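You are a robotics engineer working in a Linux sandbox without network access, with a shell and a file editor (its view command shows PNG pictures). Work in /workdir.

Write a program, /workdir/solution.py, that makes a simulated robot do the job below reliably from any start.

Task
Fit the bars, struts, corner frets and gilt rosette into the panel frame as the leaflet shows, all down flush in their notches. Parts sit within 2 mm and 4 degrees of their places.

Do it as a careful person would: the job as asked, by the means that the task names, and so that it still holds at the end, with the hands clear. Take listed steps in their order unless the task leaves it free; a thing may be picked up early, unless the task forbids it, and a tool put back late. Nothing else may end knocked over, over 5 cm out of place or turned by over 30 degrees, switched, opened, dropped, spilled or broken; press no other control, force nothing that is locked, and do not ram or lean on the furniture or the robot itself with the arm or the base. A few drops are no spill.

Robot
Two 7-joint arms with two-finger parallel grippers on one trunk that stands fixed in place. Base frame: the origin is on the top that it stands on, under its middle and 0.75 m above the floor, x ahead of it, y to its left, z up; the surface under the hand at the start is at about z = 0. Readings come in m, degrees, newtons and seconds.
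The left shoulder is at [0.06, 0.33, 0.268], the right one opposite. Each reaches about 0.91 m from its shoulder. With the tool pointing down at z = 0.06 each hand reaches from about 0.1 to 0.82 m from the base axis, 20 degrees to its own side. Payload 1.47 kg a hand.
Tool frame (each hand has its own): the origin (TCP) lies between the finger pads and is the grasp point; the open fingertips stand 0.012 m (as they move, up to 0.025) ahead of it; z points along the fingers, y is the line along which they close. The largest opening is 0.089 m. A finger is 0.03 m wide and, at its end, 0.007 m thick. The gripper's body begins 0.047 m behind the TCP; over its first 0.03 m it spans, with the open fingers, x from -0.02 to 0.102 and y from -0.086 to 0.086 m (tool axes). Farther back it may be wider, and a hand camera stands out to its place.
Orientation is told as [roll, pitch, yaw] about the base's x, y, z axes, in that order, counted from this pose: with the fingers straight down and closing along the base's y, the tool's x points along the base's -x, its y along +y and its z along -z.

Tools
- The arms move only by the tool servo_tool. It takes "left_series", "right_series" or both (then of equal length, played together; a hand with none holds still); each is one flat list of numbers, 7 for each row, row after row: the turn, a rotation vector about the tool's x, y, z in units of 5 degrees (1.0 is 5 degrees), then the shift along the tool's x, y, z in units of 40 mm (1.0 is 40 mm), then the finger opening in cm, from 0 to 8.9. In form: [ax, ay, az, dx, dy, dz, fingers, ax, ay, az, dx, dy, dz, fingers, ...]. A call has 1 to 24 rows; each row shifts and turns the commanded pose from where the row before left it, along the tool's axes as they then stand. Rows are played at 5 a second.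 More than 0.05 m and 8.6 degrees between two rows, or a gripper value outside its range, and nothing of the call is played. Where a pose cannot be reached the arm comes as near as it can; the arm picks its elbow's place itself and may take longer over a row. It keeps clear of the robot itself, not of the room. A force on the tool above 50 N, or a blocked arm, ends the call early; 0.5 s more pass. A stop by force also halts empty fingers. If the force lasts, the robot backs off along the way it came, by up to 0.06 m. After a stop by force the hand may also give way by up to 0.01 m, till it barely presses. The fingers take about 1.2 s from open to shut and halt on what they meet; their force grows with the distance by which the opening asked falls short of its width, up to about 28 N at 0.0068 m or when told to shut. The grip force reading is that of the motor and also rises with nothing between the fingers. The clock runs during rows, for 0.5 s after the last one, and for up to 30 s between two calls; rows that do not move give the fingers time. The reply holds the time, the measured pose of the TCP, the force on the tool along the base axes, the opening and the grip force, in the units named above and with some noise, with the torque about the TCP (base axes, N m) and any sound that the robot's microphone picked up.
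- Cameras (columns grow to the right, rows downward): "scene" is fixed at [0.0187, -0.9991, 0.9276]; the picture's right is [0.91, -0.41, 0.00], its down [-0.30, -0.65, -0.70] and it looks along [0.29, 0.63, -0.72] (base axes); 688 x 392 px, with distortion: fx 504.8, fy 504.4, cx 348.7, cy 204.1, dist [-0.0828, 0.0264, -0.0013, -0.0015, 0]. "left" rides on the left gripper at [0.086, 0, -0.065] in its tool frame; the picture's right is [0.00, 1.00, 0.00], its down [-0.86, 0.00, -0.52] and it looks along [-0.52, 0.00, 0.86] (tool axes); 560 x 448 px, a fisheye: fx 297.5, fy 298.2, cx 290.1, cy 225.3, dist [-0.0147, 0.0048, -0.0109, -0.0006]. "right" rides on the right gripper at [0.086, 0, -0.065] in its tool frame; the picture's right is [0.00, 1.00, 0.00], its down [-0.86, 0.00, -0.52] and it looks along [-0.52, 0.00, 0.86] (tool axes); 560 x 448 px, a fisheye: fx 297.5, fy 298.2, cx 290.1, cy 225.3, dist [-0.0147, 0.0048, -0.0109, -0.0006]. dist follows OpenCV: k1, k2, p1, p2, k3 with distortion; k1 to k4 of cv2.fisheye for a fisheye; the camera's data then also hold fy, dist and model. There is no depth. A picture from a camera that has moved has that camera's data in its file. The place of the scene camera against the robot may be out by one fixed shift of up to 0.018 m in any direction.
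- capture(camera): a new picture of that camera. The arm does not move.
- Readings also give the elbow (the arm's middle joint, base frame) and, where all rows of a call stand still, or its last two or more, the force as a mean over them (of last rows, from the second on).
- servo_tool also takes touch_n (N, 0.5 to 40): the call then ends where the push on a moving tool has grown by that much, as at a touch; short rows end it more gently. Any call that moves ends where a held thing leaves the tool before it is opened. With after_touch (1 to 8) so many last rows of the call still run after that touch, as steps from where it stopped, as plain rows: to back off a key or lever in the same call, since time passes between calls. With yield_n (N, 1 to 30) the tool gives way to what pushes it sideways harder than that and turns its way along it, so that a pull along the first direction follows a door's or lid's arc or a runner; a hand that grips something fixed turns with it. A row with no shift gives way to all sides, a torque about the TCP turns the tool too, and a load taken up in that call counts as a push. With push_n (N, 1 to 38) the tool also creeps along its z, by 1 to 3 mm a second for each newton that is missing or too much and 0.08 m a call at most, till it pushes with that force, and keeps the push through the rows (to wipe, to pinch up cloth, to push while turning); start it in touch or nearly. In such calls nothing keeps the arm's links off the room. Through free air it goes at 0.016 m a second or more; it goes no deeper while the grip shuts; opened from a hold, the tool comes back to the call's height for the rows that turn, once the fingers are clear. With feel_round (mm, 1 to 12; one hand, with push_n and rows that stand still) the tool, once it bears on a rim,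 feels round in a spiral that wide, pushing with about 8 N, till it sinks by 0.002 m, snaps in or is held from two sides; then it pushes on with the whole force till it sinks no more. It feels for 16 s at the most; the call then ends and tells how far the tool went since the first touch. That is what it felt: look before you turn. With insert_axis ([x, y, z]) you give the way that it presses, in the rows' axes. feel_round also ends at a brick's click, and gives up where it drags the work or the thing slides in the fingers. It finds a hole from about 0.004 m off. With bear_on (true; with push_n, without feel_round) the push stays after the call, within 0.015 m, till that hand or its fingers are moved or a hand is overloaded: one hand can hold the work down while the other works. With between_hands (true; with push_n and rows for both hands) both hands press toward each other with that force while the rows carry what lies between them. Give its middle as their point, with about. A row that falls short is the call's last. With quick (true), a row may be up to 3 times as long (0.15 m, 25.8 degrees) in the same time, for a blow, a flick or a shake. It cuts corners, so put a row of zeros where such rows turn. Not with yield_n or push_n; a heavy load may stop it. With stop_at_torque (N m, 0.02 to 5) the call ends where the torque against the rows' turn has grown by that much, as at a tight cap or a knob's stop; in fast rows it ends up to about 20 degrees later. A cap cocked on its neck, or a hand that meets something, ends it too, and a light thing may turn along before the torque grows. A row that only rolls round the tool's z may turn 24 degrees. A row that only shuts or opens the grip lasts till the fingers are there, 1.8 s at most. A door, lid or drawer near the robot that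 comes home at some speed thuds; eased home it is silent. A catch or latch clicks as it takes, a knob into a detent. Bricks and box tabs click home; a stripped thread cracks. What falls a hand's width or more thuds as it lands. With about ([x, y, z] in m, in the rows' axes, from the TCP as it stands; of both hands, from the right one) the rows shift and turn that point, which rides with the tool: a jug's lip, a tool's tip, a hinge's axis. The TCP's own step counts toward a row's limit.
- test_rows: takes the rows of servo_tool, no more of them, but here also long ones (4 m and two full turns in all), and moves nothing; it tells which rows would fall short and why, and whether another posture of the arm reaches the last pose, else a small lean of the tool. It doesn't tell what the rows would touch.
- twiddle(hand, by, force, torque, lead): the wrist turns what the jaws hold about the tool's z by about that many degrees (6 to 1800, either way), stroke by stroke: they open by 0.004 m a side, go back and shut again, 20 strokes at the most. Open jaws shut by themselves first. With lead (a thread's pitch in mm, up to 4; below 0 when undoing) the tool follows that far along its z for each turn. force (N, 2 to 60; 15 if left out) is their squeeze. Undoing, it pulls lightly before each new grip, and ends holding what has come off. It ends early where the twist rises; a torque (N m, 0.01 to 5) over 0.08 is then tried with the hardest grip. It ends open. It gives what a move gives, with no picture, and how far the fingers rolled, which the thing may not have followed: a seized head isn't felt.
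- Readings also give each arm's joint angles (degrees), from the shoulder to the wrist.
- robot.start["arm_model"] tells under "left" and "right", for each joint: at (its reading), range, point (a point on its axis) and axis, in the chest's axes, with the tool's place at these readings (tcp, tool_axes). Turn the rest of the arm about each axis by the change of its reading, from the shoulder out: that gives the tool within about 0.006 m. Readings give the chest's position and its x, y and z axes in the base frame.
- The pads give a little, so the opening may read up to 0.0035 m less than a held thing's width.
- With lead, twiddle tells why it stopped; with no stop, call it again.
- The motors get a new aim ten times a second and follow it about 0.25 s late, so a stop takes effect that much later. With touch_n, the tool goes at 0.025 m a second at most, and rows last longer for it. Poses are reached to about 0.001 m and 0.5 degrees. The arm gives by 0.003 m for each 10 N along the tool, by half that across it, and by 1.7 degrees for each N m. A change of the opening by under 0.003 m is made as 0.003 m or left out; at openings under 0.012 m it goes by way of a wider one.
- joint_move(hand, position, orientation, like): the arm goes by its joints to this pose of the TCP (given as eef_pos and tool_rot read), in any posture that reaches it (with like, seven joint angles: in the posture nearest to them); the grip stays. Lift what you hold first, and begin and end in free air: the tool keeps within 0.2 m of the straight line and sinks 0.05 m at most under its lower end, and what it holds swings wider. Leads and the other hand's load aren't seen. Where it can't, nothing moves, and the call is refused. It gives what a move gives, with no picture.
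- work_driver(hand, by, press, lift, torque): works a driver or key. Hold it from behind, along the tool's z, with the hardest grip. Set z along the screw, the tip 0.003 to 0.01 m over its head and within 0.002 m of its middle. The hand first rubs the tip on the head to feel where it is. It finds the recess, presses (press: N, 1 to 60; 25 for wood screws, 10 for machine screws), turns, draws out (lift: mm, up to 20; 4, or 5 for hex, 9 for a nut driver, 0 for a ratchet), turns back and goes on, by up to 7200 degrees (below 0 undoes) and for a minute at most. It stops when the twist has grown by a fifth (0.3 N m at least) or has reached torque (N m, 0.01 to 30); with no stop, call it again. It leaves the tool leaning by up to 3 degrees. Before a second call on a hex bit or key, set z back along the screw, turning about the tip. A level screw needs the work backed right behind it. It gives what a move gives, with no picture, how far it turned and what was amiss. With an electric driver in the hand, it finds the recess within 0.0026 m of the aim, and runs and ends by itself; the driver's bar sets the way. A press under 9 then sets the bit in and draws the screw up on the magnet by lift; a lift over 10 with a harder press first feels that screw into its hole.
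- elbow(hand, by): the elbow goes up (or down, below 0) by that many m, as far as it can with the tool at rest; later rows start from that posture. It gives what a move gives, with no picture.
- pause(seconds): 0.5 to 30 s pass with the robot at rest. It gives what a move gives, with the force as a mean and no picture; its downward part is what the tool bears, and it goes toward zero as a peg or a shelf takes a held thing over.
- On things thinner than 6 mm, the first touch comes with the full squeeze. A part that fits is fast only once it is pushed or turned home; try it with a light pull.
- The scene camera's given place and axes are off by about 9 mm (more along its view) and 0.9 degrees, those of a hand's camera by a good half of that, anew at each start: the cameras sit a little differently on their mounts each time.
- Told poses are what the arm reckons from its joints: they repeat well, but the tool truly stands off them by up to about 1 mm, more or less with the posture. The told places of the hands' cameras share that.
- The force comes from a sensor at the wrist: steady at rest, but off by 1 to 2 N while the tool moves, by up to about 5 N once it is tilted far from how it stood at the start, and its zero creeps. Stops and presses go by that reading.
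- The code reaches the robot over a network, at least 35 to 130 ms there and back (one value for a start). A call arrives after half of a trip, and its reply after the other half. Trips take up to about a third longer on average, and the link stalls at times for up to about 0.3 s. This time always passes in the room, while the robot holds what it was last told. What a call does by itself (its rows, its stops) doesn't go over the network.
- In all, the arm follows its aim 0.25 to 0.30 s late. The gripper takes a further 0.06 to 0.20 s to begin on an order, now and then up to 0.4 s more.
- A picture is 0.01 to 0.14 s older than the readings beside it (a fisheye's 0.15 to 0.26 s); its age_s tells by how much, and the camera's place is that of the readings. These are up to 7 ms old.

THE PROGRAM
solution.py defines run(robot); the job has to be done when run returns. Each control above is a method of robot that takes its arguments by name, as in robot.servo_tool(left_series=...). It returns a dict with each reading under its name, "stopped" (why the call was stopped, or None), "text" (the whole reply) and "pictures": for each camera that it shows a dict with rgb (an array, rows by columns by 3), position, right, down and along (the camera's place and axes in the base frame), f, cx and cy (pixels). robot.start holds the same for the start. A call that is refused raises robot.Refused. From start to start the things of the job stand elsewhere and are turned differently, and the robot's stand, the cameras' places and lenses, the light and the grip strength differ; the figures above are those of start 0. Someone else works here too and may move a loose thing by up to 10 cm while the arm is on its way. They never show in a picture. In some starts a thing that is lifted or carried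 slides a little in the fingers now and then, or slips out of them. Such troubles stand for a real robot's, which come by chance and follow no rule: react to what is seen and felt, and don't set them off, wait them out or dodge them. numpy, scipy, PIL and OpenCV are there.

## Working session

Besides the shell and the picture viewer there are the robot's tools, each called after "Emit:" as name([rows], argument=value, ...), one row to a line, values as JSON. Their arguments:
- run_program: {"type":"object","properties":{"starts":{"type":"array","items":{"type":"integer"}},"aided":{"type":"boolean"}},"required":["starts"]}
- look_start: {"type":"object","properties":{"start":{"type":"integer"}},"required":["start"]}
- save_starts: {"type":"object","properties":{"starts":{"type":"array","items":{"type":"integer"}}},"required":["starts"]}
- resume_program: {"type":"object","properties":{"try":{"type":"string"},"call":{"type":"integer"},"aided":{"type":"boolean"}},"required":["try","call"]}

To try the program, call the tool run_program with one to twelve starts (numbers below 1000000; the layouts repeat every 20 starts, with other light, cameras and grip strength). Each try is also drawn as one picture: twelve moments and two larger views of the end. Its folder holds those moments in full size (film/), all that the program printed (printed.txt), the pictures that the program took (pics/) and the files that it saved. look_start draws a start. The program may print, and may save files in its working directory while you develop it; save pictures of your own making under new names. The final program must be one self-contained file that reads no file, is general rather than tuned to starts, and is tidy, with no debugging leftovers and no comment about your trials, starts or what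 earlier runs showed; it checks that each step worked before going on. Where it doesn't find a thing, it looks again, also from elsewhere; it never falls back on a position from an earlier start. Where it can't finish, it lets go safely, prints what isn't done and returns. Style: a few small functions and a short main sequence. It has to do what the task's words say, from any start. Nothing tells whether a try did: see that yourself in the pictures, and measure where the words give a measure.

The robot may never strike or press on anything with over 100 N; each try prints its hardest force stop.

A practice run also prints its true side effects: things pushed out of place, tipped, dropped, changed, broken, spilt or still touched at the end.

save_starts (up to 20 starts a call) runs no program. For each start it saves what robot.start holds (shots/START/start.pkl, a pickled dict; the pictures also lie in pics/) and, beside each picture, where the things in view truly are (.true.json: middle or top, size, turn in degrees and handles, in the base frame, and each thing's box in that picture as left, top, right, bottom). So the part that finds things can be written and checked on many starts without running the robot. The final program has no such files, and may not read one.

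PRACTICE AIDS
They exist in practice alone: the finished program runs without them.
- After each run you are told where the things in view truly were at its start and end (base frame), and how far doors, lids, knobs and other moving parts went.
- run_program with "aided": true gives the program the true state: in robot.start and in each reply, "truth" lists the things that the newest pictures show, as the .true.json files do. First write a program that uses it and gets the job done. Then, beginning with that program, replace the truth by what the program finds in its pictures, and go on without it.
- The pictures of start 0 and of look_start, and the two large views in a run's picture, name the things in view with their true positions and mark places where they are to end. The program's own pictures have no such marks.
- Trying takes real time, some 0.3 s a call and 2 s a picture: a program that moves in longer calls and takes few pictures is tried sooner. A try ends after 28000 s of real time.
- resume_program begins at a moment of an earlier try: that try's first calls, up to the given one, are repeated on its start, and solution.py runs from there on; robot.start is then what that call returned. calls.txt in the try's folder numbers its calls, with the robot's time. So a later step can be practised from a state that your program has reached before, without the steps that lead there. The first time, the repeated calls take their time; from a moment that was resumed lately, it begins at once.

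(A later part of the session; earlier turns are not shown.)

```bash
cd /workdir; cat src/d_hand.py src/e_plan.py src/f_job.py src/z_debug.txt; cat lib.py show.py
```

```text
# ---------------------------------------------------------------- hands

WIDE = 0.089


def tool_pose(place, yaw, pitch=0):
    """The tool pointing down; a pitch above 0 makes its camera look more steeply down."""
    return pose(place) @ spin(yaw) @ pose(turn=(0, pitch * DEG, 0)) @ DOWN


def lean_and_yaw(T):
    """Split the tool's orientation into a yaw and a lean (a level rotation vector) after it."""
    lean = shortest_turn(-UP, T[:3, 2])
    upright = pose(turn=-lean) @ T @ DOWN
    return lean, np.arctan2(upright[1, 0], upright[0, 0])


class Hand:
    """One arm with its gripper and camera, and what it has seen in its own coordinates."""

    def __init__(self, robot, name):
        self.robot, self.name, self.reading = robot, name, robot.start
        self.side = 1 if name == "left" else -1
        self.shoulder = np.array(robot.start["arm_model"][name]["point"][1]) + robot.start["chest position"]
        self.opening, self.aim, self.calls = WIDE, self.tool, 1
        self.mount, self.frame, self.paper, self.loose = np.zeros(6), None, None, None

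    def read(self, what):
        return np.array(self.reading[f"{self.name}_{what}"])

    @property
    def tool(self):
        turn = Rotation.from_euler("xyz", self.read("tool_rot"), degrees=True)
        return pose(self.read("eef_pos"), turn.as_rotvec()) @ DOWN

    def twist(self, T):
        """About how far the wrist is turned from the middle of its range with the tool at T."""
        away = (T[:3, 3] - 0.25 * T[:3, 2] - self.shoulder)[:2]
        return wrapped(lean_and_yaw(T)[1] - np.arctan2(away[1], away[0]) - np.pi)

    def way(self, goal, pace, unwind=False):
        """Poses from the present aim to goal, pace metres apart at most."""
        (lean0, yaw0), (lean1, yaw1) = lean_and_yaw(self.aim), lean_and_yaw(goal)
        turn, start = wrapped(yaw1 - yaw0), self.aim[:3, 3]
        if unwind:
            needed = self.twist(goal) - self.side * self.read("joint angles")[6] * DEG
            turn += 2 * np.pi * round((needed - turn) / (2 * np.pi))
        shift = goal[:3, 3] - start
        count = int(np.ceil(max(norm(shift) / pace, (abs(turn) + norm(lean1 - lean0)) / (8 * DEG), 1)))
        return [pose(start + shift * k, lean0 + (lean1 - lean0) * k) @ pose(turn=UP * (yaw0 + turn * k)) @ DOWN
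                for k in np.arange(1, count + 1) / count]

    def play(self, poses, **options):
        """Send the tool through the poses; tells whether a touch or a fault stopped it.

        Rows count from the commanded pose, which is followed here by reckoning: the readings
        scatter round it, so they only correct it by their running mean since the last stop.
        """
        for first in range(0, len(poses), 24):
            rows = []
            for after in poses[first:first + 24]:
                step, self.aim = inv(self.aim) @ after, after
                rows += [*(rotvec(step) / (5 * DEG)), *(step[:3, 3] / 0.04), self.opening * 100]
            self.reading = self.robot.servo_tool(**{f"{self.name}_series": [float(x) for x in rows]}, **options)
            error = np.r_[self.tool[:3, 3] - self.aim[:3, 3], rotvec(self.tool @ inv(self.aim))]
            log('   play', len(rows) // 7, options, self.tool[:3, 3] * 1e3, 'err', error[:3] * 1e3, error[3:] / DEG, 'F', self.read('ft_force'), self.read('ft_torque'), self.read('finger_gap'), self.reading['clock'], self.reading['stopped'] or '', [l for l in self.reading['text'].split('\n') if 'sound' in l or 'hear' in l] or '')
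            if self.reading["stopped"] or "push_n" in options:
                self.aim, self.calls = self.tool, 1
                return bool(self.reading["stopped"])
            if first + 24 >= len(poses) and norm(self.read("ft_force")) < 2:
                self.calls = min(self.calls + 1, 6)
                self.aim = nudge(self.aim, error / self.calls)
        return False

    def move(self, goal, pace=0.04, unwind=False):
        """Go through free air; with unwind the wrist takes the way round that keeps it in its range."""
        stopped = self.play(self.way(goal, pace, unwind) + [goal])
        shift, turn = gap_between(self.tool, goal)
        if stopped or shift > 4 * MM or turn > 3 * DEG:
            self.aim, self.calls = self.tool, 1
            raise Setback(f"the {self.name} hand fell short of its goal")

    def feel(self, goal, newtons, pace=0.004):
        """Go straight toward goal until something pushes back; tells whether something did."""
        return self.play(self.way(goal, pace), touch_n=newtons)

    def fingers(self, opening):
        """Open or shut the fingers; gives the gap they come to."""
        self.opening = opening
        self.play([self.aim])
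        return float(self.read("finger_gap"))

    def look(self):
        picture = self.robot.capture(camera=self.name)["pictures"][self.name]
        return View(picture, self.tool, float(self.read("finger_gap")), self.mount)

    def park(self):
        self.move(tool_pose((0.36, 0.4 * self.side, 0.27), 180 + 90 * self.side), unwind=True)


# ---------------------------------------------------------------- choosing a grasp

Grasp = namedtuple("Grasp", "tool width opening target lift")


def finger_points(width, opening):
    """Points in the tool frame over the room that both fingers need while they shut on that width."""
    tip, inner = fingertip(width), opening / 2
    across = np.linspace(-0.015, 0.015, 7)
    points = np.r_[lattice(across, [inner, inner + 0.007], tip - np.array([0, 5, 10]) * MM),
                   lattice(across, [inner, inner + 0.0115], tip - np.array([17, 25, 33]) * MM),
                   lattice(across[::3], [inner, inner + 0.021], tip - np.array([40, 50]) * MM)]
    return np.r_[points, points * [1, -1, 1]]


BODY = np.r_[lattice([-0.02, 0.04, 0.102], [-0.086, 0, 0.086], [-0.047]), lattice([-0.05, 0.11], [-0.06, 0.06], [-0.1])]


def clearance(points, things, frame):
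    """Least distance of points from the things and the ground."""
    near = [(GROUND, frame)] + [(shape.boxes, T) for shape, T in things]
    gaps = [0.05]
    for boxes, T in near:
        local = apply(inv(T), points)
        close = ((boxes[:, 0] < local.max(0) + 0.02) & (boxes[:, 1] > local.min(0) - 0.02)).all(1)
        gaps.append(distance(boxes[close], local).min())
    return min(gaps)


def strain(hand, T):
    """A cost for the tool standing at T: for a hard reach, a twisted wrist, and reaching past the board."""
    wrist = T[:3, 3] - 0.247 * T[:3, 2] - hand.shoulder
    body = apply(inv(hand.frame) @ T, BODY)
    overhang = max((body[:, 0] - 0.17 - 0.4 * body[:, 2]).max(), (np.abs(body[:, 1]) - 0.43).max())
    excesses = [(0.235 - norm(wrist[:2])) / 0.012, (norm(wrist) - 0.62) / 0.012, overhang / 0.015,
                (abs(hand.twist(T)) / DEG - 135) / 8, (np.arccos(-T[2, 2]) / DEG - 20) / 12, (-0.005 - body[:, 2].min()) / 0.003]
    return np.sum(np.maximum(excesses, 0) ** 2)


def holds(shape):
    """Ways to hold a shape: a cost, the tool's pose in the shape's frame, and the width between the pads."""
    for handle, flip, pitch, depth in itertools.product(shape.handles, (0, 180), (0, -12, 12, -25, 25), (14, 11, 8.5, 6.5)):
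        width = handle.width * MM
        tips = tool_pose(np.array([handle.x, handle.y, handle.top - depth]) * MM, handle.turn + flip, pitch)
        tool = tips @ pose(-UP * fingertip(width))
        behind = tool[:3, 0] @ (shape.skin.mean(0) - tips[:3, 3]) > 3 * MM
        cost = handle.cost + abs(pitch) / 10 + (14 - depth) / 3 + behind * (1.5 if shape in BARS else -0.5)
        yield cost, tool, width


def plan_grasp(hand, part, targets, things):
    """The cheapest way to take the part to one of the target poses, with its cost, or None."""
    shape, frame, options = part.shape, hand.frame, []
    for cost, tool, width in holds(shape):
        at_pick = cost + strain(hand, part.T @ tool)
        for target in targets if at_pick < 40 else ():
            turning = abs(hand.twist(target @ tool) - hand.twist(part.T @ tool)) / np.pi
            options.append((at_pick + strain(hand, target @ tool) + turning, tool, width, target))
    best = 40, None
    for cost, tool, width, target in sorted(options, key=lambda option: option[0]):
        if cost >= best[0]:
            break
        if distance(shape.boxes, apply(tool, finger_points(width, width + 5 * MM))).min() < 1.2 * MM:
            continue
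        released = finger_points(width, width + 7 * MM)
        lift = next((h for h in np.arange(8) * MM
                     if clearance(apply(raised(target, h) @ tool, released), things, frame) > 0.4 * MM), None)
        for spare, price in ((6 * MM, 0), (4 * MM, 1), (2.5 * MM, 3)) if lift is not None else ():
            room = clearance(apply(part.T @ tool, finger_points(width, width + 2 * spare)), things, frame)
            total = cost + price + lift / (3 * MM) + 2.5 * max(3.5 - room / MM, 0)
            if room > MM and total < best[0]:
                best = total, Grasp(tool, width, width + 2 * spare, target, lift)
    return best


# ---------------------------------------------------------------- looking round

CARRY = 0.066


def calibrate(hand):
    """Find the frame, and on it the true place of this hand's camera."""
    side = hand.side
    for y in (0, 0.2, -0.2):
        hand.move(tool_pose((0.4, y, 0.28), 180 + 90 * side, 28), unwind=True)
        views = [hand.look()]
        frame = spot_frame(views[0])
        if frame is None:
            continue
        for yaw, height, pitch in ((-90, 0.16, 20), (0, 0.12, 5), (90, 0.1, 5), (45, 0.07, 0), (-45, 0.07, 0)):
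            hand.move(frame @ spin(180 + side * yaw) @ tool_pose((0.035, 0, height), 0, pitch), unwind=True)
            views.append(hand.look())
            frame, hand.mount = fit_mount(views, PAPER, frame, hand.mount, (20, 12, 6))
        frame, hand.mount = fit_mount(views, FRAME, frame, hand.mount, (4, 3, 2, 1.5))
        log('calibrate', hand.mount[:3] * 1e3, frame[:3, 3] * 1e3, rotvec(frame) / DEG, [round(float(support([v], FRAME, frame)[0]), 2) for v in views])
        if min(support([view], FRAME, frame)[0] for view in views) > 0.42:
            hand.frame, hand.paper = frame, paper_colour(views[1], frame)
            return
        hand.mount = np.zeros(6)
    raise Setback("the frame is not to be seen")


def fixed_things(hand, seated):
    return [Part(FRAME, hand.frame)] + [Part(shape, hand.frame @ T) for shape, T in seated]


def survey(hand, seated):
    """Find the loose parts on this hand's side of the board."""
    side, views = hand.side, []
    hand.fingers(WIDE)
    hand.move(raised(hand.aim, max(0.19 - hand.aim[2, 3], 0)))
    for x, y, yaw, pitch in ((0, 0.2, -90, 10), (0, 0.2, 0, 15), (0.03, 0.3, 0, 10),
                             (-0.03, 0.3, 50, 15), (0, 0.25, 90, 10), (0.05, 0.27, 135, 15)):
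        hand.move(hand.frame @ tool_pose((x, y * side, 0.17), 180 + yaw * side, pitch), unwind=True)
        views.append(hand.look())
    middle = hand.frame[:3, 3] + (0, 0.28 * side, 0)
    hand.loose = find_parts(views, hand.paper, hand.frame, ORDER, fixed_things(hand, seated), middle, 0.28)
    log('survey', [(p.shape.name, p.T[:3, 3] * 1e3, p.T[2, :3]) for p in hand.loose])
    shot('survey', views[2], hand.loose)


# ---------------------------------------------------------------- picking and placing

def pick(hand, part, grasp, things):
    """Take hold of the part and lift it; gives its pose in the tool frame."""
    hand.opening = grasp.opening
    hand.move(raised(part.T @ grasp.tool, 0.065), unwind=True)
    view = hand.look()
    seen, edges, count = refined([view], part, things, part.T[2, 2] > 0.999)
    log('pick', part.shape.name, 'moved', (seen.T - part.T)[:3, 3] * 1e3, rotvec(seen.T @ inv(part.T)) / DEG, edges, count)
    shot('pick', view, [seen])
    if edges < 0.42:
        raise Setback(f"the {part.shape.name} is not where it was")
    at = seen.T @ grasp.tool
    hand.move(at @ pose(-UP * 0.03))
    if hand.feel(at, 4):
        raise Setback("the fingers met something")
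    gap = hand.fingers(0)
    held = inv(hand.tool) @ seen.T
    if not -5 * MM < gap - grasp.width < 3 * MM:
        raise Setback(f"the fingers missed the {part.shape.name}")
    hand.move(raised(hand.aim, CARRY - seen.T[2, 3]), pace=0.02)
    return held


def measure_held(hand, shape, held, things):
    """Look at the part in the fingers and the frame under it; gives both poses."""
    view = hand.look()
    sigma = [2 * MM, 0.7 * MM, 0.7 * MM, 0.5 * DEG, 1.5 * DEG, 0.5 * DEG]
    T = fit([view], shape, view.tool @ held, sigma, (8, 5, 3, 2, 2), axes=view.tool[:3, :3])
    frame = fit([view], FRAME, hand.frame, [2 * MM, 2 * MM, 0.5 * MM, 0.1 * DEG, 0.1 * DEG, DEG], (4, 3, 2, 1.5),
                things[1:] + [Part(shape, T)])
    new = inv(view.tool) @ T
    log('held', (new - held)[:3, 3] * 1e3, rotvec(new @ inv(held)) / DEG, support([view], shape, T), 'frame', (frame - hand.frame)[:3, 3] * 1e3, rotvec(frame @ inv(hand.frame)) / DEG, support([view], FRAME, frame, things[1:] + [Part(shape, T)]))
    shot('held', view, [Part(shape, T), Part(FRAME, frame)])
    return new, frame


def place(hand, shape, held, grasp, things):
    """Carry the part to its place and let it down into its notches."""
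    spot = inv(hand.frame) @ grasp.target
    hand.move(raised(grasp.target, CARRY - FRAME_HEIGHT) @ inv(held), pace=0.03, unwind=True)
    held, frame = measure_held(hand, shape, held, things)
    hand.move(raised(frame @ spot, 0.024) @ inv(held), pace=0.01)
    held, frame = measure_held(hand, shape, held, things)
    seat = frame @ spot @ inv(held)
    hand.move(raised(seat, 0.022))
    for shift in (0, 0.8, -0.8, 1.5, -1.5):
        goal = seat @ pose((shift * MM, 0, 0))
        if shift:
            hand.move(raised(goal, 0.012))
        hand.feel(raised(goal, grasp.lift - 3 * MM), 2.5, pace=0.002)
        height = hand.tool[2, 3] - seat[2, 3]
        log('down', shift, 'height', round(height * 1e3, 1), (inv(seat) @ hand.tool)[:3, 3] * 1e3)
        if height < grasp.lift + 1.2 * MM or height < 5 * MM:
            break
        shot('blocked', hand.look(), [Part(shape, hand.tool @ held)])
    hand.fingers(grasp.width + 7 * MM)
    hand.move(raised(hand.aim, 0.055), pace=0.02)
    view = hand.look()
    part, edges, count = refined([view], Part(shape, frame @ spot), things, True)
    log('placed', (inv(frame @ spot) @ part.T)[:3, 3] * 1e3, rotvec(inv(frame @ spot) @ part.T) / DEG, edges, count)
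    shot('placed', view, [Part(shape, frame @ spot)])
    return spot


def run(robot):
    hands = Hand(robot, "left"), Hand(robot, "right")
    seated, active = [], hands[1]
    for shape in ORDER:
        hand = hands[shape not in BARS]
        if hand is not active:
            active.move(raised(active.aim, 0.05))
            active.park()
            active = hand
            calibrate(hand)
            survey(hand, seated)
        for _ in shape.places:
            free = [T for T in shape.places if not any(s is shape and norm((T - S)[:3, 3]) < 0.01 for s, S in seated)]
            targets = [hand.frame @ T @ twin for T in free for twin in shape.twins]
            fixed = fixed_things(hand, seated)
            plans = [(*plan_grasp(hand, p, targets, fixed + [o for o in hand.loose if o is not p]), p)
                     for p in hand.loose if p.shape is shape]
            cost, grasp, part = min(plans, key=lambda plan: plan[0])
            if grasp is None:
                continue
            hand.loose = [o for o in hand.loose if o is not part]
            log('=====', shape.name, cost, grasp.opening, grasp.lift, inv(grasp.tool)[:3, 3] * 1e3)
            try:
                held = pick(hand, part, grasp, fixed + hand.loose)
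                seated.append((shape, place(hand, shape, held, grasp, fixed)))
            except Setback as e:
                log('SETBACK', e)
                hand.fingers(grasp.opening)
                hand.move(raised(hand.aim, 0.06))
    active.move(active.frame @ tool_pose((0, 0, 0.15), 180, 15), unwind=True)
    shot('final', active.look(), fixed_things(active, seated))
    active.park()


np.set_printoptions(precision=2, suppress=True, linewidth=400)
_LOG, _N = open('log.txt', 'w'), [0]


def log(*a):
    print(*[round(float(x), 3) if isinstance(x, (float, np.floating)) else x for x in a], file=_LOG, flush=True)


def shot(tag, view, items):
    import pickle
    _N[0] += 1
    log('   shot', _N[0], tag)
    pickle.dump(dict(lens=view.lens, tool=view.tool, opening=view.opening, T=view.T, items=[(p.shape.name, p.T) for p in items]), open(f's{_N[0]:03d}_{tag}.pkl', 'wb'))
import pickle, json, sys, time, glob
_src=''.join(open(f'/workdir/src/{n}').read() for n in sorted(__import__('os').listdir('/workdir/src')) if n[1]=='_' and n.endswith('.py'))
open('/tmp/_all.py','w').write(_src)
exec(compile(_src,'/tmp/_all.py','exec'))
np.set_printoptions(precision=2, suppress=True, linewidth=170)
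def draw(view,items,scale=1,g=0.6):
    im=cv2.resize(np.clip(view.image,0,255).astype(np.uint8)[:,:,::-1],None,fx=scale,fy=scale,interpolation=cv2.INTER_CUBIC)
    for it in items:
        shape,T=it[:2]
        pts,sl,off,w=measure(view,shape,T,2.5)
        col={'frame':(255,255,0),'notched bar':(0,255,255),'bridging bar':(255,0,255)}.get(shape.name,(0,255,255))
        for p in (view.pixel(pts)+.5)*scale-.5: cv2.circle(im,(int(round(p[0])),int(round(p[1]))),0 if scale<2 else 1,col,-1)
    return im
def mosaic(ims,cols,out='/workdir/v/t.png'):
    ims=list(ims)
    while len(ims)%cols: ims.append(ims[0]*0)
    cv2.imwrite(out,np.vstack([np.hstack(ims[k:k+cols]) for k in range(0,len(ims),cols)]))
def log(*a): pass
def shot(*a): pass
SH={s.name:s for s in ORDER+[FRAME]}
def load_shot(f):
    d=pickle.load(open(f,'rb'))
    off=inv(View(d['lens'],d['tool'],d['opening'],np.zeros(6)).told)@d['T']
    v=View(d['lens'],d['tool'],d['opening'],np.r_[off[:3,3],rotvec(off)])
    return v,[Part(SH[n],T) for n,T in d['items']]
# show.py rundir cols scale [raw] [crop=x0,y0,x1,y1] numbers...
from lib import *
run=glob.glob(f'runs/{sys.argv[1]}*')[0]; cols=int(sys.argv[2]); sc=float(sys.argv[3]); a=sys.argv[4:]
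raw='raw' in a; crop=[list(map(int,x[5:].split(','))) for x in a if x.startswith('crop=')]
ims=[]
for n in a:
    if n=='raw' or n.startswith('crop='): continue
    for f in sorted(glob.glob(f'{run}/s{int(n):03d}_*.pkl' if n.isdigit() else f'{run}/s*_{n}.pkl')):
        v,items=load_shot(f)
        im=draw(v,[] if raw else items,sc)
        if crop: x0,y0,x1,y1=[int(c*sc) for c in crop[0]]; im=im[y0:y1,x0:x1].copy()
        cv2.putText(im,f.split('/')[-1][:-4],(4,14),0,0.5,(0,0,255),1); ims.append(im)
mosaic(ims,cols)
```

```bash
cd /workdir; ls runs/008_start5 | head -80; cat runs/008_start5/log.txt | cut -c1-230 | head -150
```

```text
calls.txt
film
film.png
log.txt
pics
printed.txt
s001_survey.pkl
s002_pick.pkl
s003_held.pkl
s004_held.pkl
s005_blocked.pkl
s006_blocked.pkl
s007_blocked.pkl
s008_blocked.pkl
s009_blocked.pkl
s010_placed.pkl
s011_pick.pkl
s012_held.pkl
s013_held.pkl
s014_blocked.pkl
s015_blocked.pkl
s016_blocked.pkl
s017_blocked.pkl
s018_blocked.pkl
s019_placed.pkl
s020_pick.pkl
s021_held.pkl
s022_held.pkl
s023_blocked.pkl
s024_blocked.pkl
s025_blocked.pkl
s026_blocked.pkl
s027_blocked.pkl
s028_placed.pkl
s029_pick.pkl
s030_held.pkl
s031_held.pkl
s032_placed.pkl
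s033_survey.pkl
s034_pick.pkl
s035_held.pkl
s036_held.pkl
s037_placed.pkl
s038_pick.pkl
s039_held.pkl
s040_held.pkl
s041_blocked.pkl
s042_blocked.pkl
s043_blocked.pkl
s044_blocked.pkl
s045_blocked.pkl
s046_placed.pkl
s047_pick.pkl
s048_held.pkl
s049_held.pkl
s050_blocked.pkl
s051_blocked.pkl
s052_blocked.pkl
s053_blocked.pkl
s054_placed.pkl
s055_pick.pkl
s056_held.pkl
s057_held.pkl
s058_placed.pkl
s059_pick.pkl
s060_held.pkl
s061_held.pkl
s062_placed.pkl
s063_pick.pkl
s064_held.pkl
s065_held.pkl
s066_placed.pkl
s067_pick.pkl
s068_held.pkl
s069_held.pkl
s070_placed.pkl
solution.py
   play 3 {} [ 415.3 -203.4  302.6] err [-0.5 -0.4  0.5] [-0.  -0.1 -0. ] F [-0.1 -0.2 -0.5] [ 0.02 -0.02  0.  ] 0.0888 1.2  
   play 24 {} [ 376.8 -342.6  280.1] err [ 0.46 -0.48  0.59] [ 0.23 -0.24 -0.11] F [ 0.   0.1 -0.4] [-0.02  0.01  0.  ] 0.0888 6.5  
   play 11 {} [ 360.6 -400.1  270.8] err [ 0.6 -0.1  0.8] [ 0.2 -0.2  0.1] F [ 0.3  0.  -0.3] [0.   0.05 0.  ] 0.0888 9.3  
   play 24 {} [392.2  35.8 301.7] err [-0.1  -0.05 -0.37] [-0.04  0.13  0.37] F [ 0.2 -0.1 -0.2] [0.04 0.02 0.01] 0.0888 14.7  
   play 15 {} [400.5  -0.3 280.1] err [ 0.5 -0.3  0.1] [ 0.1 -0.   0. ] F [-0.3  0.1 -0.3] [ 0.03 -0.04 -0.01] 0.0888 18.2  
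   play 24 {} [398.2  49.2 200.7] err [-0.11  0.07 -0.69] [0.02 0.01 0.13] F [ 0.1  0.3 -0.2] [-0.05  0.01  0.  ] 0.0888 25.0  
   play 6 {} [397.2  59.6 184.9] err [-0.7  0.2 -0.1] [-0.2   0.09  0.07] F [0.  0.6 0. ] [-0.1   0.02 -0.01] 0.0888 26.8  
   play 15 {} [355.5  26.9 145. ] err [-0.36 -0.09  0.  ] [-0.   -0.1   0.04] F [-0.1  0.1 -0.1] [-0.01 -0.02  0.01] 0.0888 30.5  
   play 14 {} [387.7 -10.8 125. ] err [-0.16  0.06 -0.05] [-0.1 -0.1  0.1] F [-0.1  0.1  0. ] [-0.01 -0.01 -0.01] 0.0888 34.0  
   play 8 {} [363.5  -0.4  95.3] err [0.31 0.42 0.15] [ 0.28 -0.   -0.12] F [ 0.1  0.4 -0.4] [-0.05  0.02  0.01] 0.0888 36.5  
   play 13 {} [363.5  49.3  95.4] err [0.21 0.65 0.19] [ 0.07 -0.07  0.1 ] F [-0.2  0.2 -0.1] [-0.01 -0.03  0.  ] 0.0888 39.8  
calibrate [-3.29  2.92  2.28] [388.21  23.85  25.3 ] [-0.   -0.    0.14] [0.61, 0.63, 0.71, 0.65, 0.68, 0.66]
   play 1 {} [363.5  49.2  95.5] err [0.18 0.45 0.25] [ 0.06 -0.06  0.18] F [ 0.2  0.1 -0.1] [0.   0.03 0.  ] 0.0888 41.3  
   play 4 {} [363.4  48.9 190.4] err [0.05 0.07 0.4 ] [ 0.05 -0.05  0.15] F [0.  0.2 0. ] [-0.03  0.    0.  ] 0.0888 42.6  
   play 8 {} [388.2 224.7 195.3] err [ 0.49  0.85 -0.  ] [-0.1   0.2  -0.08] F [ 0.4  0.5 -0.1] [-0.08  0.06  0.  ] 0.0888 44.8  
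   play 15 {} [388.1 223.6 195.3] err [ 0.39 -0.25 -0.  ] [0.   0.   0.06] F [0.  0.6 0.2] [-0.08  0.01 -0.01] 0.0888 48.4  
   play 4 {} [417.1 324.1 195.9] err [-0.36  0.17  0.6 ] [-0.1  -0.2  -0.16] F [0.1 0.5 0. ] [-0.08  0.   -0.01] 0.0888 50.0  
   play 9 {} [357.2 323.5 195.6] err [-0.26 -0.28  0.3 ] [0.12 0.15 0.01] F [ 0.4 -0.1 -0.2] [0.03 0.05 0.02] 0.0888 52.4  
   play 8 {} [387.9 272.9 195.5] err [ 0.31 -0.95  0.2 ] [0.2  0.   0.06] F [-0.5  0.1 -0.2] [ 0.   -0.08 -0.01] 0.0888 54.6  
   play 8 {} [437.9 293.8 195.8] err [ 0.36 -0.18  0.5 ] [-0.   -0.14  0.13] F [-0.2  0.2 -0.3] [-0.01 -0.02  0.  ] 0.0888 56.9  
survey [('notched bar', array([397.77, 308.61,  20.61]), array([ 0., -0.,  1.])), ('bridging bar', array([407.9 , 358.78,  20.67]), array([-0., -0.,  1.])), ('bridging bar', array([388.3 , 258.6 ,  20.31]), array([-0.,  0.,  1.]))
   shot 1 survey
===== notched bar 0.728 0.024 0.0 [-21.   0.  20.]
   play 20 {} [418.2 308.8 105.9] err [-0.56 -0.23  0.29] [-0.2  -0.1  -0.03] F [-0.1  0.3  0. ] [-0.04 -0.01  0.01] 0.0236 72.9  
pick notched bar moved [0.73 0.01 0.03] [0.   0.   0.05] 0.71 255
   shot 2 pick
   play 2 {} [419.5 308.6  71.1] err [ 0.01 -0.46  0.46] [-0.2  -0.   -0.09] F [-0.2  0.2 -0.1] [-0.02 -0.04  0.  ] 0.0236 73.9  
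   play 8 {'touch_n': 4} [419.6 308.9  40.4] err [ 0.11 -0.16 -0.24] [-0.2  -0.1  -0.09] F [-0.1  0.3 -0.4] [-0.04  0.    0.01] 0.0236 76.1  
   play 1 {} [419.4 308.9  40.5] err [-0.11 -0.13 -0.1 ] [-0.17  0.01 -0.07] F [ 0.2  0.3 -0.2] [-0.05 -0.03  0.  ] 0.012 77.4  
   play 4 {} [420.  309.   85.9] err [ 0.51 -0.01 -0.04] [-0.14 -0.09 -0.06] F [-0.1  0.3 -0.8] [-0.05 -0.01  0.  ] 0.012 78.8  
   play 13 {} [346.5   2.8  85.4] err [ 0.39 -0.04 -0.77] [-0.1   0.1   0.14] F [ 0.1  0.2 -0.9] [-0.03  0.02  0.  ] 0.012 82.0  
held [-0.36  0.25  0.14] [ 0.05 -0.62 -0.25] (np.float64(0.775706520913791), 104) frame [-0.07  0.22  0.19] [ 0.01 -0.03  0.03] (np.float64(0.6343827124607482), 965)
   shot 3 held
   play 3 {} [346.6   3.4  69.1] err [ 0.38  0.5  -0.6 ] [ 0.51  0.19 -0.04] F [ 0.1  0.3 -0.8] [-0.04  0.01  0.  ] 0.012 83.2  
held [-0.05  0.05  0.11] [0.02 0.37 0.11] (np.float64(0.7907472822401151), 102) frame [-0.32  0.37  0.21] [-0.   -0.02 -0.04] (np.float64(0.664569200772421), 791)
   shot 4 held
   play 2 {} [346.5   3.2  67.1] err [ 0.46  0.28 -0.6 ] [ 0.05  0.06 -0.08] F [-0.1  0.6 -1.1] [-0.09 -0.02  0.  ] 0.012 84.3  
   play 13 {'touch_n': 2.5} [346.9   3.1  62.1] err [ 0.86  0.18 19.4 ] [ 0.05  0.06 -0.08] F [ 0.1  0.1 -0.4] [-0.02  0.02  0.  ] 0.012 85.8 stopped in row 5 (left hand): the force on the tool changed by as much as was asked; the
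down 0 height 16.4 [ -0.11  -0.79 -16.4 ]
   shot 5 blocked
   play 2 {} [345.9   1.9  57. ] err [-0.14 -0.22 -0.71] [ 0.15  0.16 -0.08] F [ 0.2  0.  -0.5] [0.   0.03 0.01] 0.012 86.8  
   play 8 {'touch_n': 2.5} [346.1   2.   52. ] err [ 0.06 -0.12  9.29] [ 0.05  0.16 -0.08] F [-0.1  0.2 -0.6] [-0.03  0.03 -0.01] 0.012 88.4 stopped in row 5 (left hand): the force on the tool changed by as much as was asked; the 
down 0.8 height 6.3 [ 0.95 -0.04 -6.29]
   shot 6 blocked
   play 2 {} [345.6   3.6  58. ] err [-0.44 -0.12  0.3 ] [-0.05 -0.34  0.32] F [ 0.5 -0.1 -0.7] [ 0.02  0.   -0.04] 0.012 89.4  
   play 8 {'touch_n': 2.5} [345.9   3.5  52.9] err [-0.14 -0.22 10.2 ] [ 0.05 -0.34  0.32] F [0.1 0.2 0.2] [ 0.02 -0.01 -0.03] 0.012 91.0 stopped in row 5 (left hand): the force on the tool changed by as much as was asked; the com
down -0.8 height 7.2 [-0.55  0.17 -7.2 ]
   shot 7 blocked
   play 2 {} [345.9   1.3  58. ] err [-0.14 -0.12  0.29] [-0.25  0.26 -0.18] F [ 0.5  0.3 -0.2] [-0.04 -0.02  0.04] 0.012 92.1  
   play 8 {'touch_n': 2.5} [346.1   0.8  52.9] err [ 0.06 -0.62 10.19] [-0.25  0.26 -0.18] F [-0.1  0.2  0.6] [-0.03  0.02  0.02] 0.012 93.6 stopped in row 5 (left hand): the force on the tool changed by as much as was asked; the 
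down 1.5 height 7.2 [ 2.15 -0.04 -7.19]
   shot 8 blocked
   play 2 {} [346.1   3.2  57.7] err [ 0.06 -1.22  0.  ] [-0.15 -0.14 -0.08] F [ 0.5 -2.9 -1.6] [-0.21 -0.04 -0.1 ] 0.012 94.6  
   play 8 {'touch_n': 2.5} [345.8   3.1  56.7] err [-0.24 -1.32 14.  ] [-0.05 -0.24 -0.08] F [-0.4 -1.9 -1.2] [-0.22  0.02  0.04] 0.012 95.8 stopped in row 3 (left hand): the force on the tool changed by as much as was asked; the 
down -1.5 height 11.0 [ -0.13   0.28 -11.  ]
   shot 9 blocked
   play 1 {} [346.2   5.2  56.6] err [ 0.4  2.1 -0.1] [-0.  0. -0.] F [-0.2 -0.1 -0.1] [ 0.01 -0.04  0.  ] 0.0192 96.8  
   play 4 {} [345.7   5.1 111.5] err [-0.3   0.95 -0.15] [-0.  0. -0.] F [-0.4  0.1 -0.6] [-0.02 -0.07  0.  ] 0.0192 98.2  
placed [ 1.61 -0.13 -0.04] [ 0.   -0.   -0.06] 0.706 251
   shot 10 placed
===== notched bar 1.374 0.024 0.0 [-21.   0.  23.]
   play 13 {} [418.6 209.7 108.7] err [-0.77  1.11  0.52] [ 0.1   0.2  -0.03] F [0.  0.2 0. ] [-0.03 -0.01  0.  ] 0.0244 101.5  
pick notched bar moved [-0.18  0.18  0.04] [ 0.   -0.   -0.08] 0.708 339
   shot 11 pick
   play 2 {} [418.5 208.9  73.4] err [-0.69  0.17  0.18] [0.1  0.2  0.05] F [ 0.1  0.3 -0.1] [-0.04  0.01  0.  ] 0.0244 102.6  
   play 8 {'touch_n': 4} [418.4 208.7  43.5] err [-0.79 -0.03  0.28] [0.1  0.2  0.05] F [0.1 0.2 0.1] [-0.04  0.01  0.  ] 0.0244 104.8  
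   play 1 {} [418.4 208.7  43.5] err [-0.66 -0.03  0.23] [0.08 0.17 0.04] F [0.  0.2 0. ] [-0.03  0.    0.  ] 0.012 105.9  
   play 4 {} [418.1 208.8  89.2] err [-0.85  0.08  0.12] [ 0.07  0.14 -0.06] F [-0.2 -0.1 -0.6] [ 0.02 -0.06  0.  ] 0.012 107.3  
   play 13 {} [430.7   4.6  90.1] err [0.47 0.85 0.52] [ 0.2  -0.1   0.31] F [ 0.   0.3 -0.7] [-0.05  0.01  0.01] 0.012 110.5  
held [-0.16 -0.14  0.13] [ 0.    0.13 -0.21] (np.float64(0.757096285485837), 109) frame [-0.39  0.1  -0.02] [-0.01  0.01 -0.03] (np.float64(0.6209238953478452), 930)
   shot 12 held
   play 3 {} [429.4   4.2  72.2] err [-0.22  0.59 -0.45] [ 0.08 -0.11  0.15] F [-0.2  0.1 -0.7] [-0.03 -0.03  0.  ] 0.012 111.7  
held [0.18 0.13 0.02] [ 0.02  0.16 -0.04] (np.float64(0.7748942000619053), 108) frame [-0.35  0.31  0.04] [ 0.01  0.02 -0.01] (np.float64(0.6318137805910523), 736)
   shot 13 held
   play 2 {} [429.5   4.1  71.3] err [-0.29  0.16  0.64] [-0.09 -0.14  0.17] F [-0.3  0.  -0.5] [ 0.   -0.06  0.01] 0.012 112.8  
   play 13 {'touch_n': 2.5} [429.7   4.2  55.9] err [-0.09  0.26 10.24] [-0.09 -0.14  0.07] F [-0.7  0.1 -0.1] [ 0.   -0.02 -0.02] 0.012 115.4 stopped in row 10 (left hand): the force on the tool changed by as much as was asked; t
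down 0 height 7.2 [-0.32  0.08 -7.24]
   shot 14 blocked
   play 2 {} [430.2   3.3  61.1] err [0.41 0.16 0.45] [0.41 0.16 0.18] F [-0.2  0.3 -0.6] [-0.06 -0.03  0.  ] 0.012 116.4  
   play 8 {'touch_n': 2.5} [430.2   3.1  57. ] err [ 0.41 -0.04 11.35] [0.41 0.16 0.18] F [ 0.2  0.3 -0.6] [-0.05  0.02  0.  ] 0.012 117.8 stopped in row 4 (left hand): the force on the tool changed by as much as was asked; the co
down 0.8 height 8.3 [ 0.77 -0.42 -8.35]
   shot 15 blocked
   play 2 {} [429.5   5.5  59.8] err [-0.29  0.76 -0.87] [-0.19 -0.14 -0.03] F [-0.8  0.3 -1. ] [-0.02  0.05  0.12] 0.012 118.9  
   play 8 {'touch_n': 2.5} [429.7   5.2  56. ] err [-0.09  0.46 10.33] [-0.19 -0.24 -0.13] F [-0.7  0.4 -0.7] [-0.02 -0.04  0.06] 0.012 120.3 stopped in row 5 (left hand): the force on the tool changed by as much as was asked; the
down -0.8 height 7.3 [-1.32  0.08 -7.33]
   shot 16 blocked
   play 2 {} [430.4   2.8  61.3] err [0.61 0.36 0.65] [-0.09  0.26 -0.02] F [0.1 2.8 0.5] [-0.04 -0.03  0.04] 0.012 121.3  
   play 8 {'touch_n': 2.5} [430.2   2.6  58.7] err [ 0.41  0.16 13.05] [-0.09  0.26 -0.22] F [-0.3  0.4 -0.4] [-0.09  0.02 -0.03] 0.012 122.6 stopped in row 3 (left hand): the force on the tool changed by as much as was asked; the
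down 1.5 height 10.0 [  1.25  -0.42 -10.05]
   shot 17 blocked
   play 2 {} [429.7   5.7  60.3] err [-0.09  0.26 -0.37] [-0.19 -0.24  0.17] F [ 0.7  0.3 -0.9] [-0.04  0.05 -0.04] 0.012 123.6  
   play 8 {'touch_n': 2.5} [429.4   5.1  55.3] err [-0.39 -0.34  9.63] [-0.19 -0.24  0.17] F [-0.2  0.5 -0.2] [-0.05  0.   -0.05] 0.012 125.1 stopped in row 5 (left hand): the force on the tool changed by as much as was asked; the
down -1.5 height 6.6 [-1.22  0.38 -6.63]
   shot 18 blocked
   play 1 {} [429.4   5.1  55.3] err [0. 0. 0.] [ 0. -0. -0.] F [-0.1  0.5  0.3] [-0.07 -0.02  0.  ] 0.0192 126.3  
   play 4 {} [429.5   5.4 110.9] err [0.1 0.3 0.6] [ 0. -0. -0.] F [-0.1  0.5 -0.5] [-0.06 -0.04  0.  ] 0.0192 127.7  
placed [-0.79 -0.11  0.02] [ 0.   -0.    0.17] 0.633 247
   shot 19 placed
===== bridging bar 0.579 0.024 0.0 [-15.   0.  20.]
   play 13 {} [422.6 359.7 107.5] err [-0.3   0.89  1.83] [0.1  0.   0.08] F [-0.2  0.4 -0.3] [-0.05 -0.04  0.01] 0.0244 131.2  
pick bridging bar moved [ 0.82 -0.25  0.01] [ 0.   -0.   -0.02] 0.732 248
   shot 20 pick
   play 2 {} [423.6 358.5  72.1] err [-0.12 -0.05  1.42] [ 0.1  0.1 -0. ] F [-0.5  0.5 -0.4] [-0.08 -0.07  0.  ] 0.0244 132.3  
   play 8 {'touch_n': 4} [423.7 358.5  41.5] err [-0.02 -0.05  0.82] [ 0.1  0.  -0. ] F [ 0.1  0.5 -0.2] [-0.08  0.02  0.  ] 0.0244 134.4  
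   play 1 {} [423.6 358.6  41.5] err [-0.11  0.05  0.68] [ 0.08  0.   -0.  ] F [-0.4  0.5  0.3] [-0.08 -0.05  0.  ] 0.012 135.6  
   play 4 {} [424.1 358.4  87.1] err [ 0.41 -0.15  0.85] [ 0.07  0.   -0.  ] F [-0.3 -0.1 -0.9] [ 0.02 -0.04  0.01] 0.012 137.0  
   play 11 {} [403.1  64.8  86.1] err [ 0.11 -1.14 -1.03] [ 0.    0.   -0.04] F [-0.3  0.  -0.4] [-0.01 -0.04  0.  ] 0.012 139.7  
held [0.54 0.52 0.12] [ 0.04 -0.44 -0.11] (np.float64(0.7366139130658523), 101) frame [ 0.05 -0.16  0.16] [-0.02  0.    0.  ] (np.float64(0.5909379310164226), 825)
   shot 21 held
   play 3 {} [402.9  65.6  70.4] err [ 0.56 -0.69 -0.09] [0.07 0.44 0.08] F [-0.1  0.3 -0.3] [-0.04 -0.02  0.  ] 0.012 141.0  
held [-0.29 -0.08 -0.2 ] [-0.    0.07 -0.17] (np.float64(0.7272240356135273), 111) frame [ 0.17 -0.1  -0.24] [-0.01  0.01  0.1 ] (np.float64(0.5826640368814074), 635)
   shot 22 held
   play 2 {} [402.8  66.   67.9] err [ 0.08 -0.24  0.02] [0.05 0.36 0.15] F [-0.2  0.4 -0.7] [-0.04 -0.07  0.  ] 0.012 142.1  
   play 13 {'touch_n': 2.5} [403.   65.6  60.1] err [ 0.28 -0.64 17.22] [0.05 0.36 0.15] F [-0.2  0.3  0. ] [-0.01 -0.01  0.01] 0.012 143.9 stopped in row 6 (left hand): the force on the tool changed by as much as was asked; the c
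down 0 height 14.2 [  0.37   0.63 -14.21]
   shot 23 blocked
   play 2 {} [403.2  65.7  59.8] err [-0.32 -0.54  1.91] [-0.15 -0.34 -0.45] F [-1.3 -0.7  4.2] [-0.02 -0.11 -0.01] 0.012 144.9  
   play 8 {'touch_n': 2.5} [403.3  65.9  59.5] err [-0.22 -0.34 16.61] [-0.05 -0.14 -0.35] F [-0.2  0.5 -0.4] [-0.03 -0.04  0.01] 0.012 145.8 stopped in row 2 (left hand): the force on the tool changed by as much as was asked; the
down 0.8 height 13.6 [  0.67   0.33 -13.61]
   shot 24 blocked
   play 2 {} [402.7  66.8  58.4] err [0.78 0.56 0.52] [ 0.45 -0.24  0.05] F [ 1.5  0.6 -0.2] [ 0.   -0.03 -0.06] 0.012 146.9  
   play 8 {'touch_n': 2.5} [402.8  66.9  56.2] err [ 0.88  0.66 13.32] [ 0.45 -0.34  0.15] F [ 1.   0.  -0.6] [-0.03 -0.02  0.03] 0.012 148.2 stopped in row 4 (left hand): the force on the tool changed by as much as was asked; the
down -0.8 height 10.3 [  0.15  -0.67 -10.31]
   shot 25 blocked
   play 2 {} [403.7  66.1  57.9] err [-0.52 -0.14  0.01] [-0.45  0.46  0.15] F [ 0.2  0.2 -1. ] [-0.02  0.02  0.  ] 0.012 149.2  
   play 8 {'touch_n': 2.5} [403.7  66.4  53.2] err [-0.52  0.16 10.31] [-0.45  0.46  0.15] F [-0.2  0.  -0.6] [ 0.   -0.02  0.  ] 0.012 150.5 stopped in row 4 (left hand): the force on the tool changed by as much as was asked; the
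down 1.5 height 7.3 [ 1.03 -0.16 -7.31]
   shot 26 blocked
   play 2 {} [401.   66.   57.7] err [-0.22 -0.24 -0.17] [ 0.35 -0.44 -0.25] F [ 0.   0.2 -0.8] [-0.04  0.01  0.01] 0.012 151.6  
   play 8 {'touch_n': 2.5} [401.1  65.7  55.6] err [-0.12 -0.54 12.73] [ 0.35 -0.34 -0.25] F [-0.5  0.3  0. ] [-0.04  0.04  0.  ] 0.012 152.8 stopped in row 3 (left hand): the force on the tool changed by as much as was asked; the
down -1.5 height 9.7 [-1.55  0.54 -9.73]
   shot 27 blocked
   play 1 {} [401.2  65.7  55.6] err [0.1 0.  0. ] [0. 0. 0.] F [-0.4  0.5 -0.4] [-0.06 -0.06  0.  ] 0.0192 153.8  
   play 4 {} [400.1  66.4 110.8] err [-1.05  0.7   0.2 ] [0. 0. 0.] F [ 0.1  0.6 -0.2] [-0.08  0.01 -0.01] 0.0192 155.2  
placed [0.51 0.19 0.05] [-0.   -0.   -0.31] 0.562 214
   shot 28 placed
===== bridging bar 1.192 0.024 0.0 [-15.   0.  23.]
   play 6 {} [402.9 259.1 107.7] err [-0.4   0.7  -0.61] [-0.1   0.2   0.18] F [-0.2  0.5 -0.3] [-0.07 -0.03  0.01] 0.0244 157.1  
pick bridging bar moved [ 0.28 -0.36  0.02] [ 0.    0.   -0.06] 0.721 255
   shot 29 pick
   play 2 {} [403.1 258.1  72.8] err [-0.48  0.08 -0.52] [-0.1   0.3   0.14] F [-0.2  0.6 -0.2] [-0.09 -0.03  0.01] 0.0244 158.2  
   play 8 {'touch_n': 4} [403.3 258.   43.1] err [-0.28 -0.02 -0.22] [-0.1   0.2   0.24] F [ 0.   0.4 -0.1] [-0.07  0.   -0.01] 0.0244 160.3  
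   play 1 {} [403.2 258.   43.1] err [-0.33 -0.01 -0.19] [-0.19 -0.33  0.2 ] F [-0.2  0.1 -0.3] [-0.03 -0.05  0.01] 0.012 161.7  
   play 4 {} [403.6 257.9  89.2] err [ 0.12 -0.11  0.27] [-0.05  0.02  0.06] F [ 0.1  0.3 -0.6] [-0.05  0.01  0.01] 0.012 163.1  
   play 11 {} [402.7 -17.8  89.2] err [-0.24  0.33  0.12] [-0.2  -0.2   0.12] F [ 0.   0.7 -0.8] [-0.11 -0.01  0.01] 0.012 165.8  
held [ 0.23  0.51 -0.05] [ 0.06 -0.43 -0.39] (np.float64(0.7211858348694564), 115) frame [-0.57 -0.44 -0.02] [-0.01 -0.01 -0.  ] (np.float64(0.5980908016285919), 832)
   shot 30 held
   play 3 {} [401.1 -17.9  72.2] err [-0.86  0.24  0.08] [-0.14  0.24  0.01] F [-0.1  0.4 -0.7] [-0.05 -0.01  0.01] 0.012 167.1  
held [ 0.01 -0.   -0.02] [ 0.01 -0.2  -0.07] (np.float64(0.771522303955397), 110) frame [-0.4  -0.03 -0.35] [-0.02 -0.01 -0.  ] (np.float64(0.6029411715438492), 676)
   shot 31 held
```

```bash
cd /workdir; cat t10.py t11.py t13.py; ls shots shots/5; cat runs/008_start5/calls.txt | head -20
```

```text
from lib import *
def truth(s):
    seen={}
    for c in ('scene','left','right'):
        for x in json.load(open(f'/workdir/shots/{s}/pics/000_{c}.true.json'))['things']:
            if x.get('centre'): seen[(x['name'],tuple(x['centre']))]=x
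    return list(seen.values())
if __name__=='__main__':
    for x in truth(8): print(x)
    for sh in ORDER: print(sh.name,len(sh.skin),len(sh.edges))
import lib
from lib import *
from t10 import truth
cv2.setNumThreads(1)
NAMES={'notched bar':'notched bar','bridging bar':'bridging bar','short strut':'strut','corner fret':'corner fret','gilt rosette':'rosette'}
CEN={'corner fret':(.015,.015,0),'rosette':(0,0,.0067)}
def centre(p): return apply(p.T,np.array([CEN.get(p.shape.name,(0,0,0))]))[0]
def report(found,tr):
    tr=list(tr)
    for p in found:
        c=centre(p); k=min(tr,key=lambda x:norm(np.array(x['centre'])-c)) if tr else None
        d=(c-k['centre'])*1e3 if k else np.ones(3)*99
        tilt=np.degrees(np.arccos(np.clip(p.T[2,2],-1,1)))
        ok=norm(d)<4.5 and NAMES[k['name']]==p.shape.name and abs(tilt-k['tilt'])<3
        if norm(d)<15: tr.remove(k)
        if not ok or lib.DEBUG: print('  ','ok ' if ok else 'BAD',p.shape.name,c*1e3,d,round(tilt,1),k and (k['name'],k['tilt']))
    for k in tr: print('   MISSED',k['name'],k['centre'],k['tilt'])
if __name__=='__main__':
  lib.DEBUG=len(sys.argv)>4
  for s in map(int,sys.argv[1].split(',')):
    DD=pickle.load(open(f'runs/005_start{s}/survey2.pkl','rb'))
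    for h in sys.argv[2].split(','):
        D=DD[h]; side=1 if h=='left' else -1; frame=D['frame']
        views=[View(*D['views'][int(k)],D['mount']) for k in sys.argv[3]]
        t=time.time()
        found=find_parts(views,D['paper'],frame,ORDER,[Part(FRAME,frame)],frame[:3,3]+[0,side*.28,0],0.26)
        print(s,h[0],len(found),round(time.time()-t,1),end=' | ')
        report(found,[x for x in truth(s) if x['name'] in NAMES and (x['centre'][1]-frame[1,3])*side>0])
        if lib.DEBUG: mosaic([draw(v,found) for v in views],2)
  print(sorted(lib.STATS,key=lambda x:x[1])[:12])
import lib
from lib import *
allp=pickle.load(open('/tmp/allp.pkl','rb'))
SH={s.name:s for s in ORDER}
class R: pass
for s in (0,3,7,8,12,14,18,19):
    DD=pickle.load(open(f'runs/005_start{s}/survey2.pkl','rb'))
    r=R(); r.start=pickle.load(open(f'shots/{s}/start.pkl','rb'))
    seated=[]
    for h in ('left','right'):
        hand=Hand(r,h); D=DD[h]; frame=hand.frame=D['frame']
        views=[View(*c,D['mount']) for c in D['views']]
        try: loose=[Part(SH[n],T) for n,T in pickle.load(open(f'/tmp/loose{s}{h}.pkl','rb'))]
        except FileNotFoundError:
            loose=find_parts(views,D['paper'],frame,ORDER,[Part(FRAME,frame)],frame[:3,3]+[0,hand.side*.28,0],0.26)
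            pickle.dump([(p.shape.name,p.T) for p in loose],open(f'/tmp/loose{s}{h}.pkl','wb'))
        for shape in ORDER:
            free=list(range(len(shape.places)))
            while free and any(p.shape is shape for p in loose):
                t=time.time(); res=[]
                for p in loose:
                    if p.shape is shape:
                        things=[Part(FRAME,frame)]+[Part(a,frame@T) for a,T in seated]+[o for o in loose if o is not p]
                        res.append((*plan_grasp(hand,p,[frame@shape.places[k]@tw for k in free for tw in shape.twins],things),p))
                c,g,p=min(res,key=lambda r:r[0])
                loose=[o for o in loose if o is not p]
                if g is None: print(s,shape.name,'NO GRASP',p.T[:3,3]*1e3,p.T[2,:3]); continue
                k=min(free,key=lambda k:norm((frame@shape.places[k]-g.target)[:3,3])); free.remove(k); seated.append((shape,shape.places[k]))
                tips=g.tool@pose(UP*fingertip(g.width))
                if c>3: print(s,shape.name,round(c,1),'tips',tips[:3,3]*1e3,'pitch',round(np.degrees(np.arcsin(g.tool[2,0]))),'open',g.opening*1e3,'lift',g.lift*1e3,'tw',round(hand.twist(p.T@g.tool)/DEG),round(hand.twist(g.target@g.tool)/DEG),'tilt',round(np.degrees(np.arccos(min(p.T[2,2],1)))),round(time.time()-t,1))
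shots:
0
1
10
11
12
13
14
15
16
17
18
19
2
3
4
5
6
7
8
9

shots/5:
pics
start.pkl
1 1.2 s servo_tool
2 6.5 s servo_tool
3 9.3 s servo_tool
4 14.7 s servo_tool
5 18.2 s servo_tool
6 18.3 s capture
7 25.0 s servo_tool
8 26.8 s servo_tool
9 26.8 s capture
10 30.5 s servo_tool
11 30.5 s capture
12 34.0 s servo_tool
13 34.0 s capture
14 36.5 s servo_tool
15 36.5 s capture
16 39.8 s servo_tool
17 39.9 s capture
18 41.3 s servo_tool
19 42.6 s servo_tool
20 44.8 s servo_tool
```

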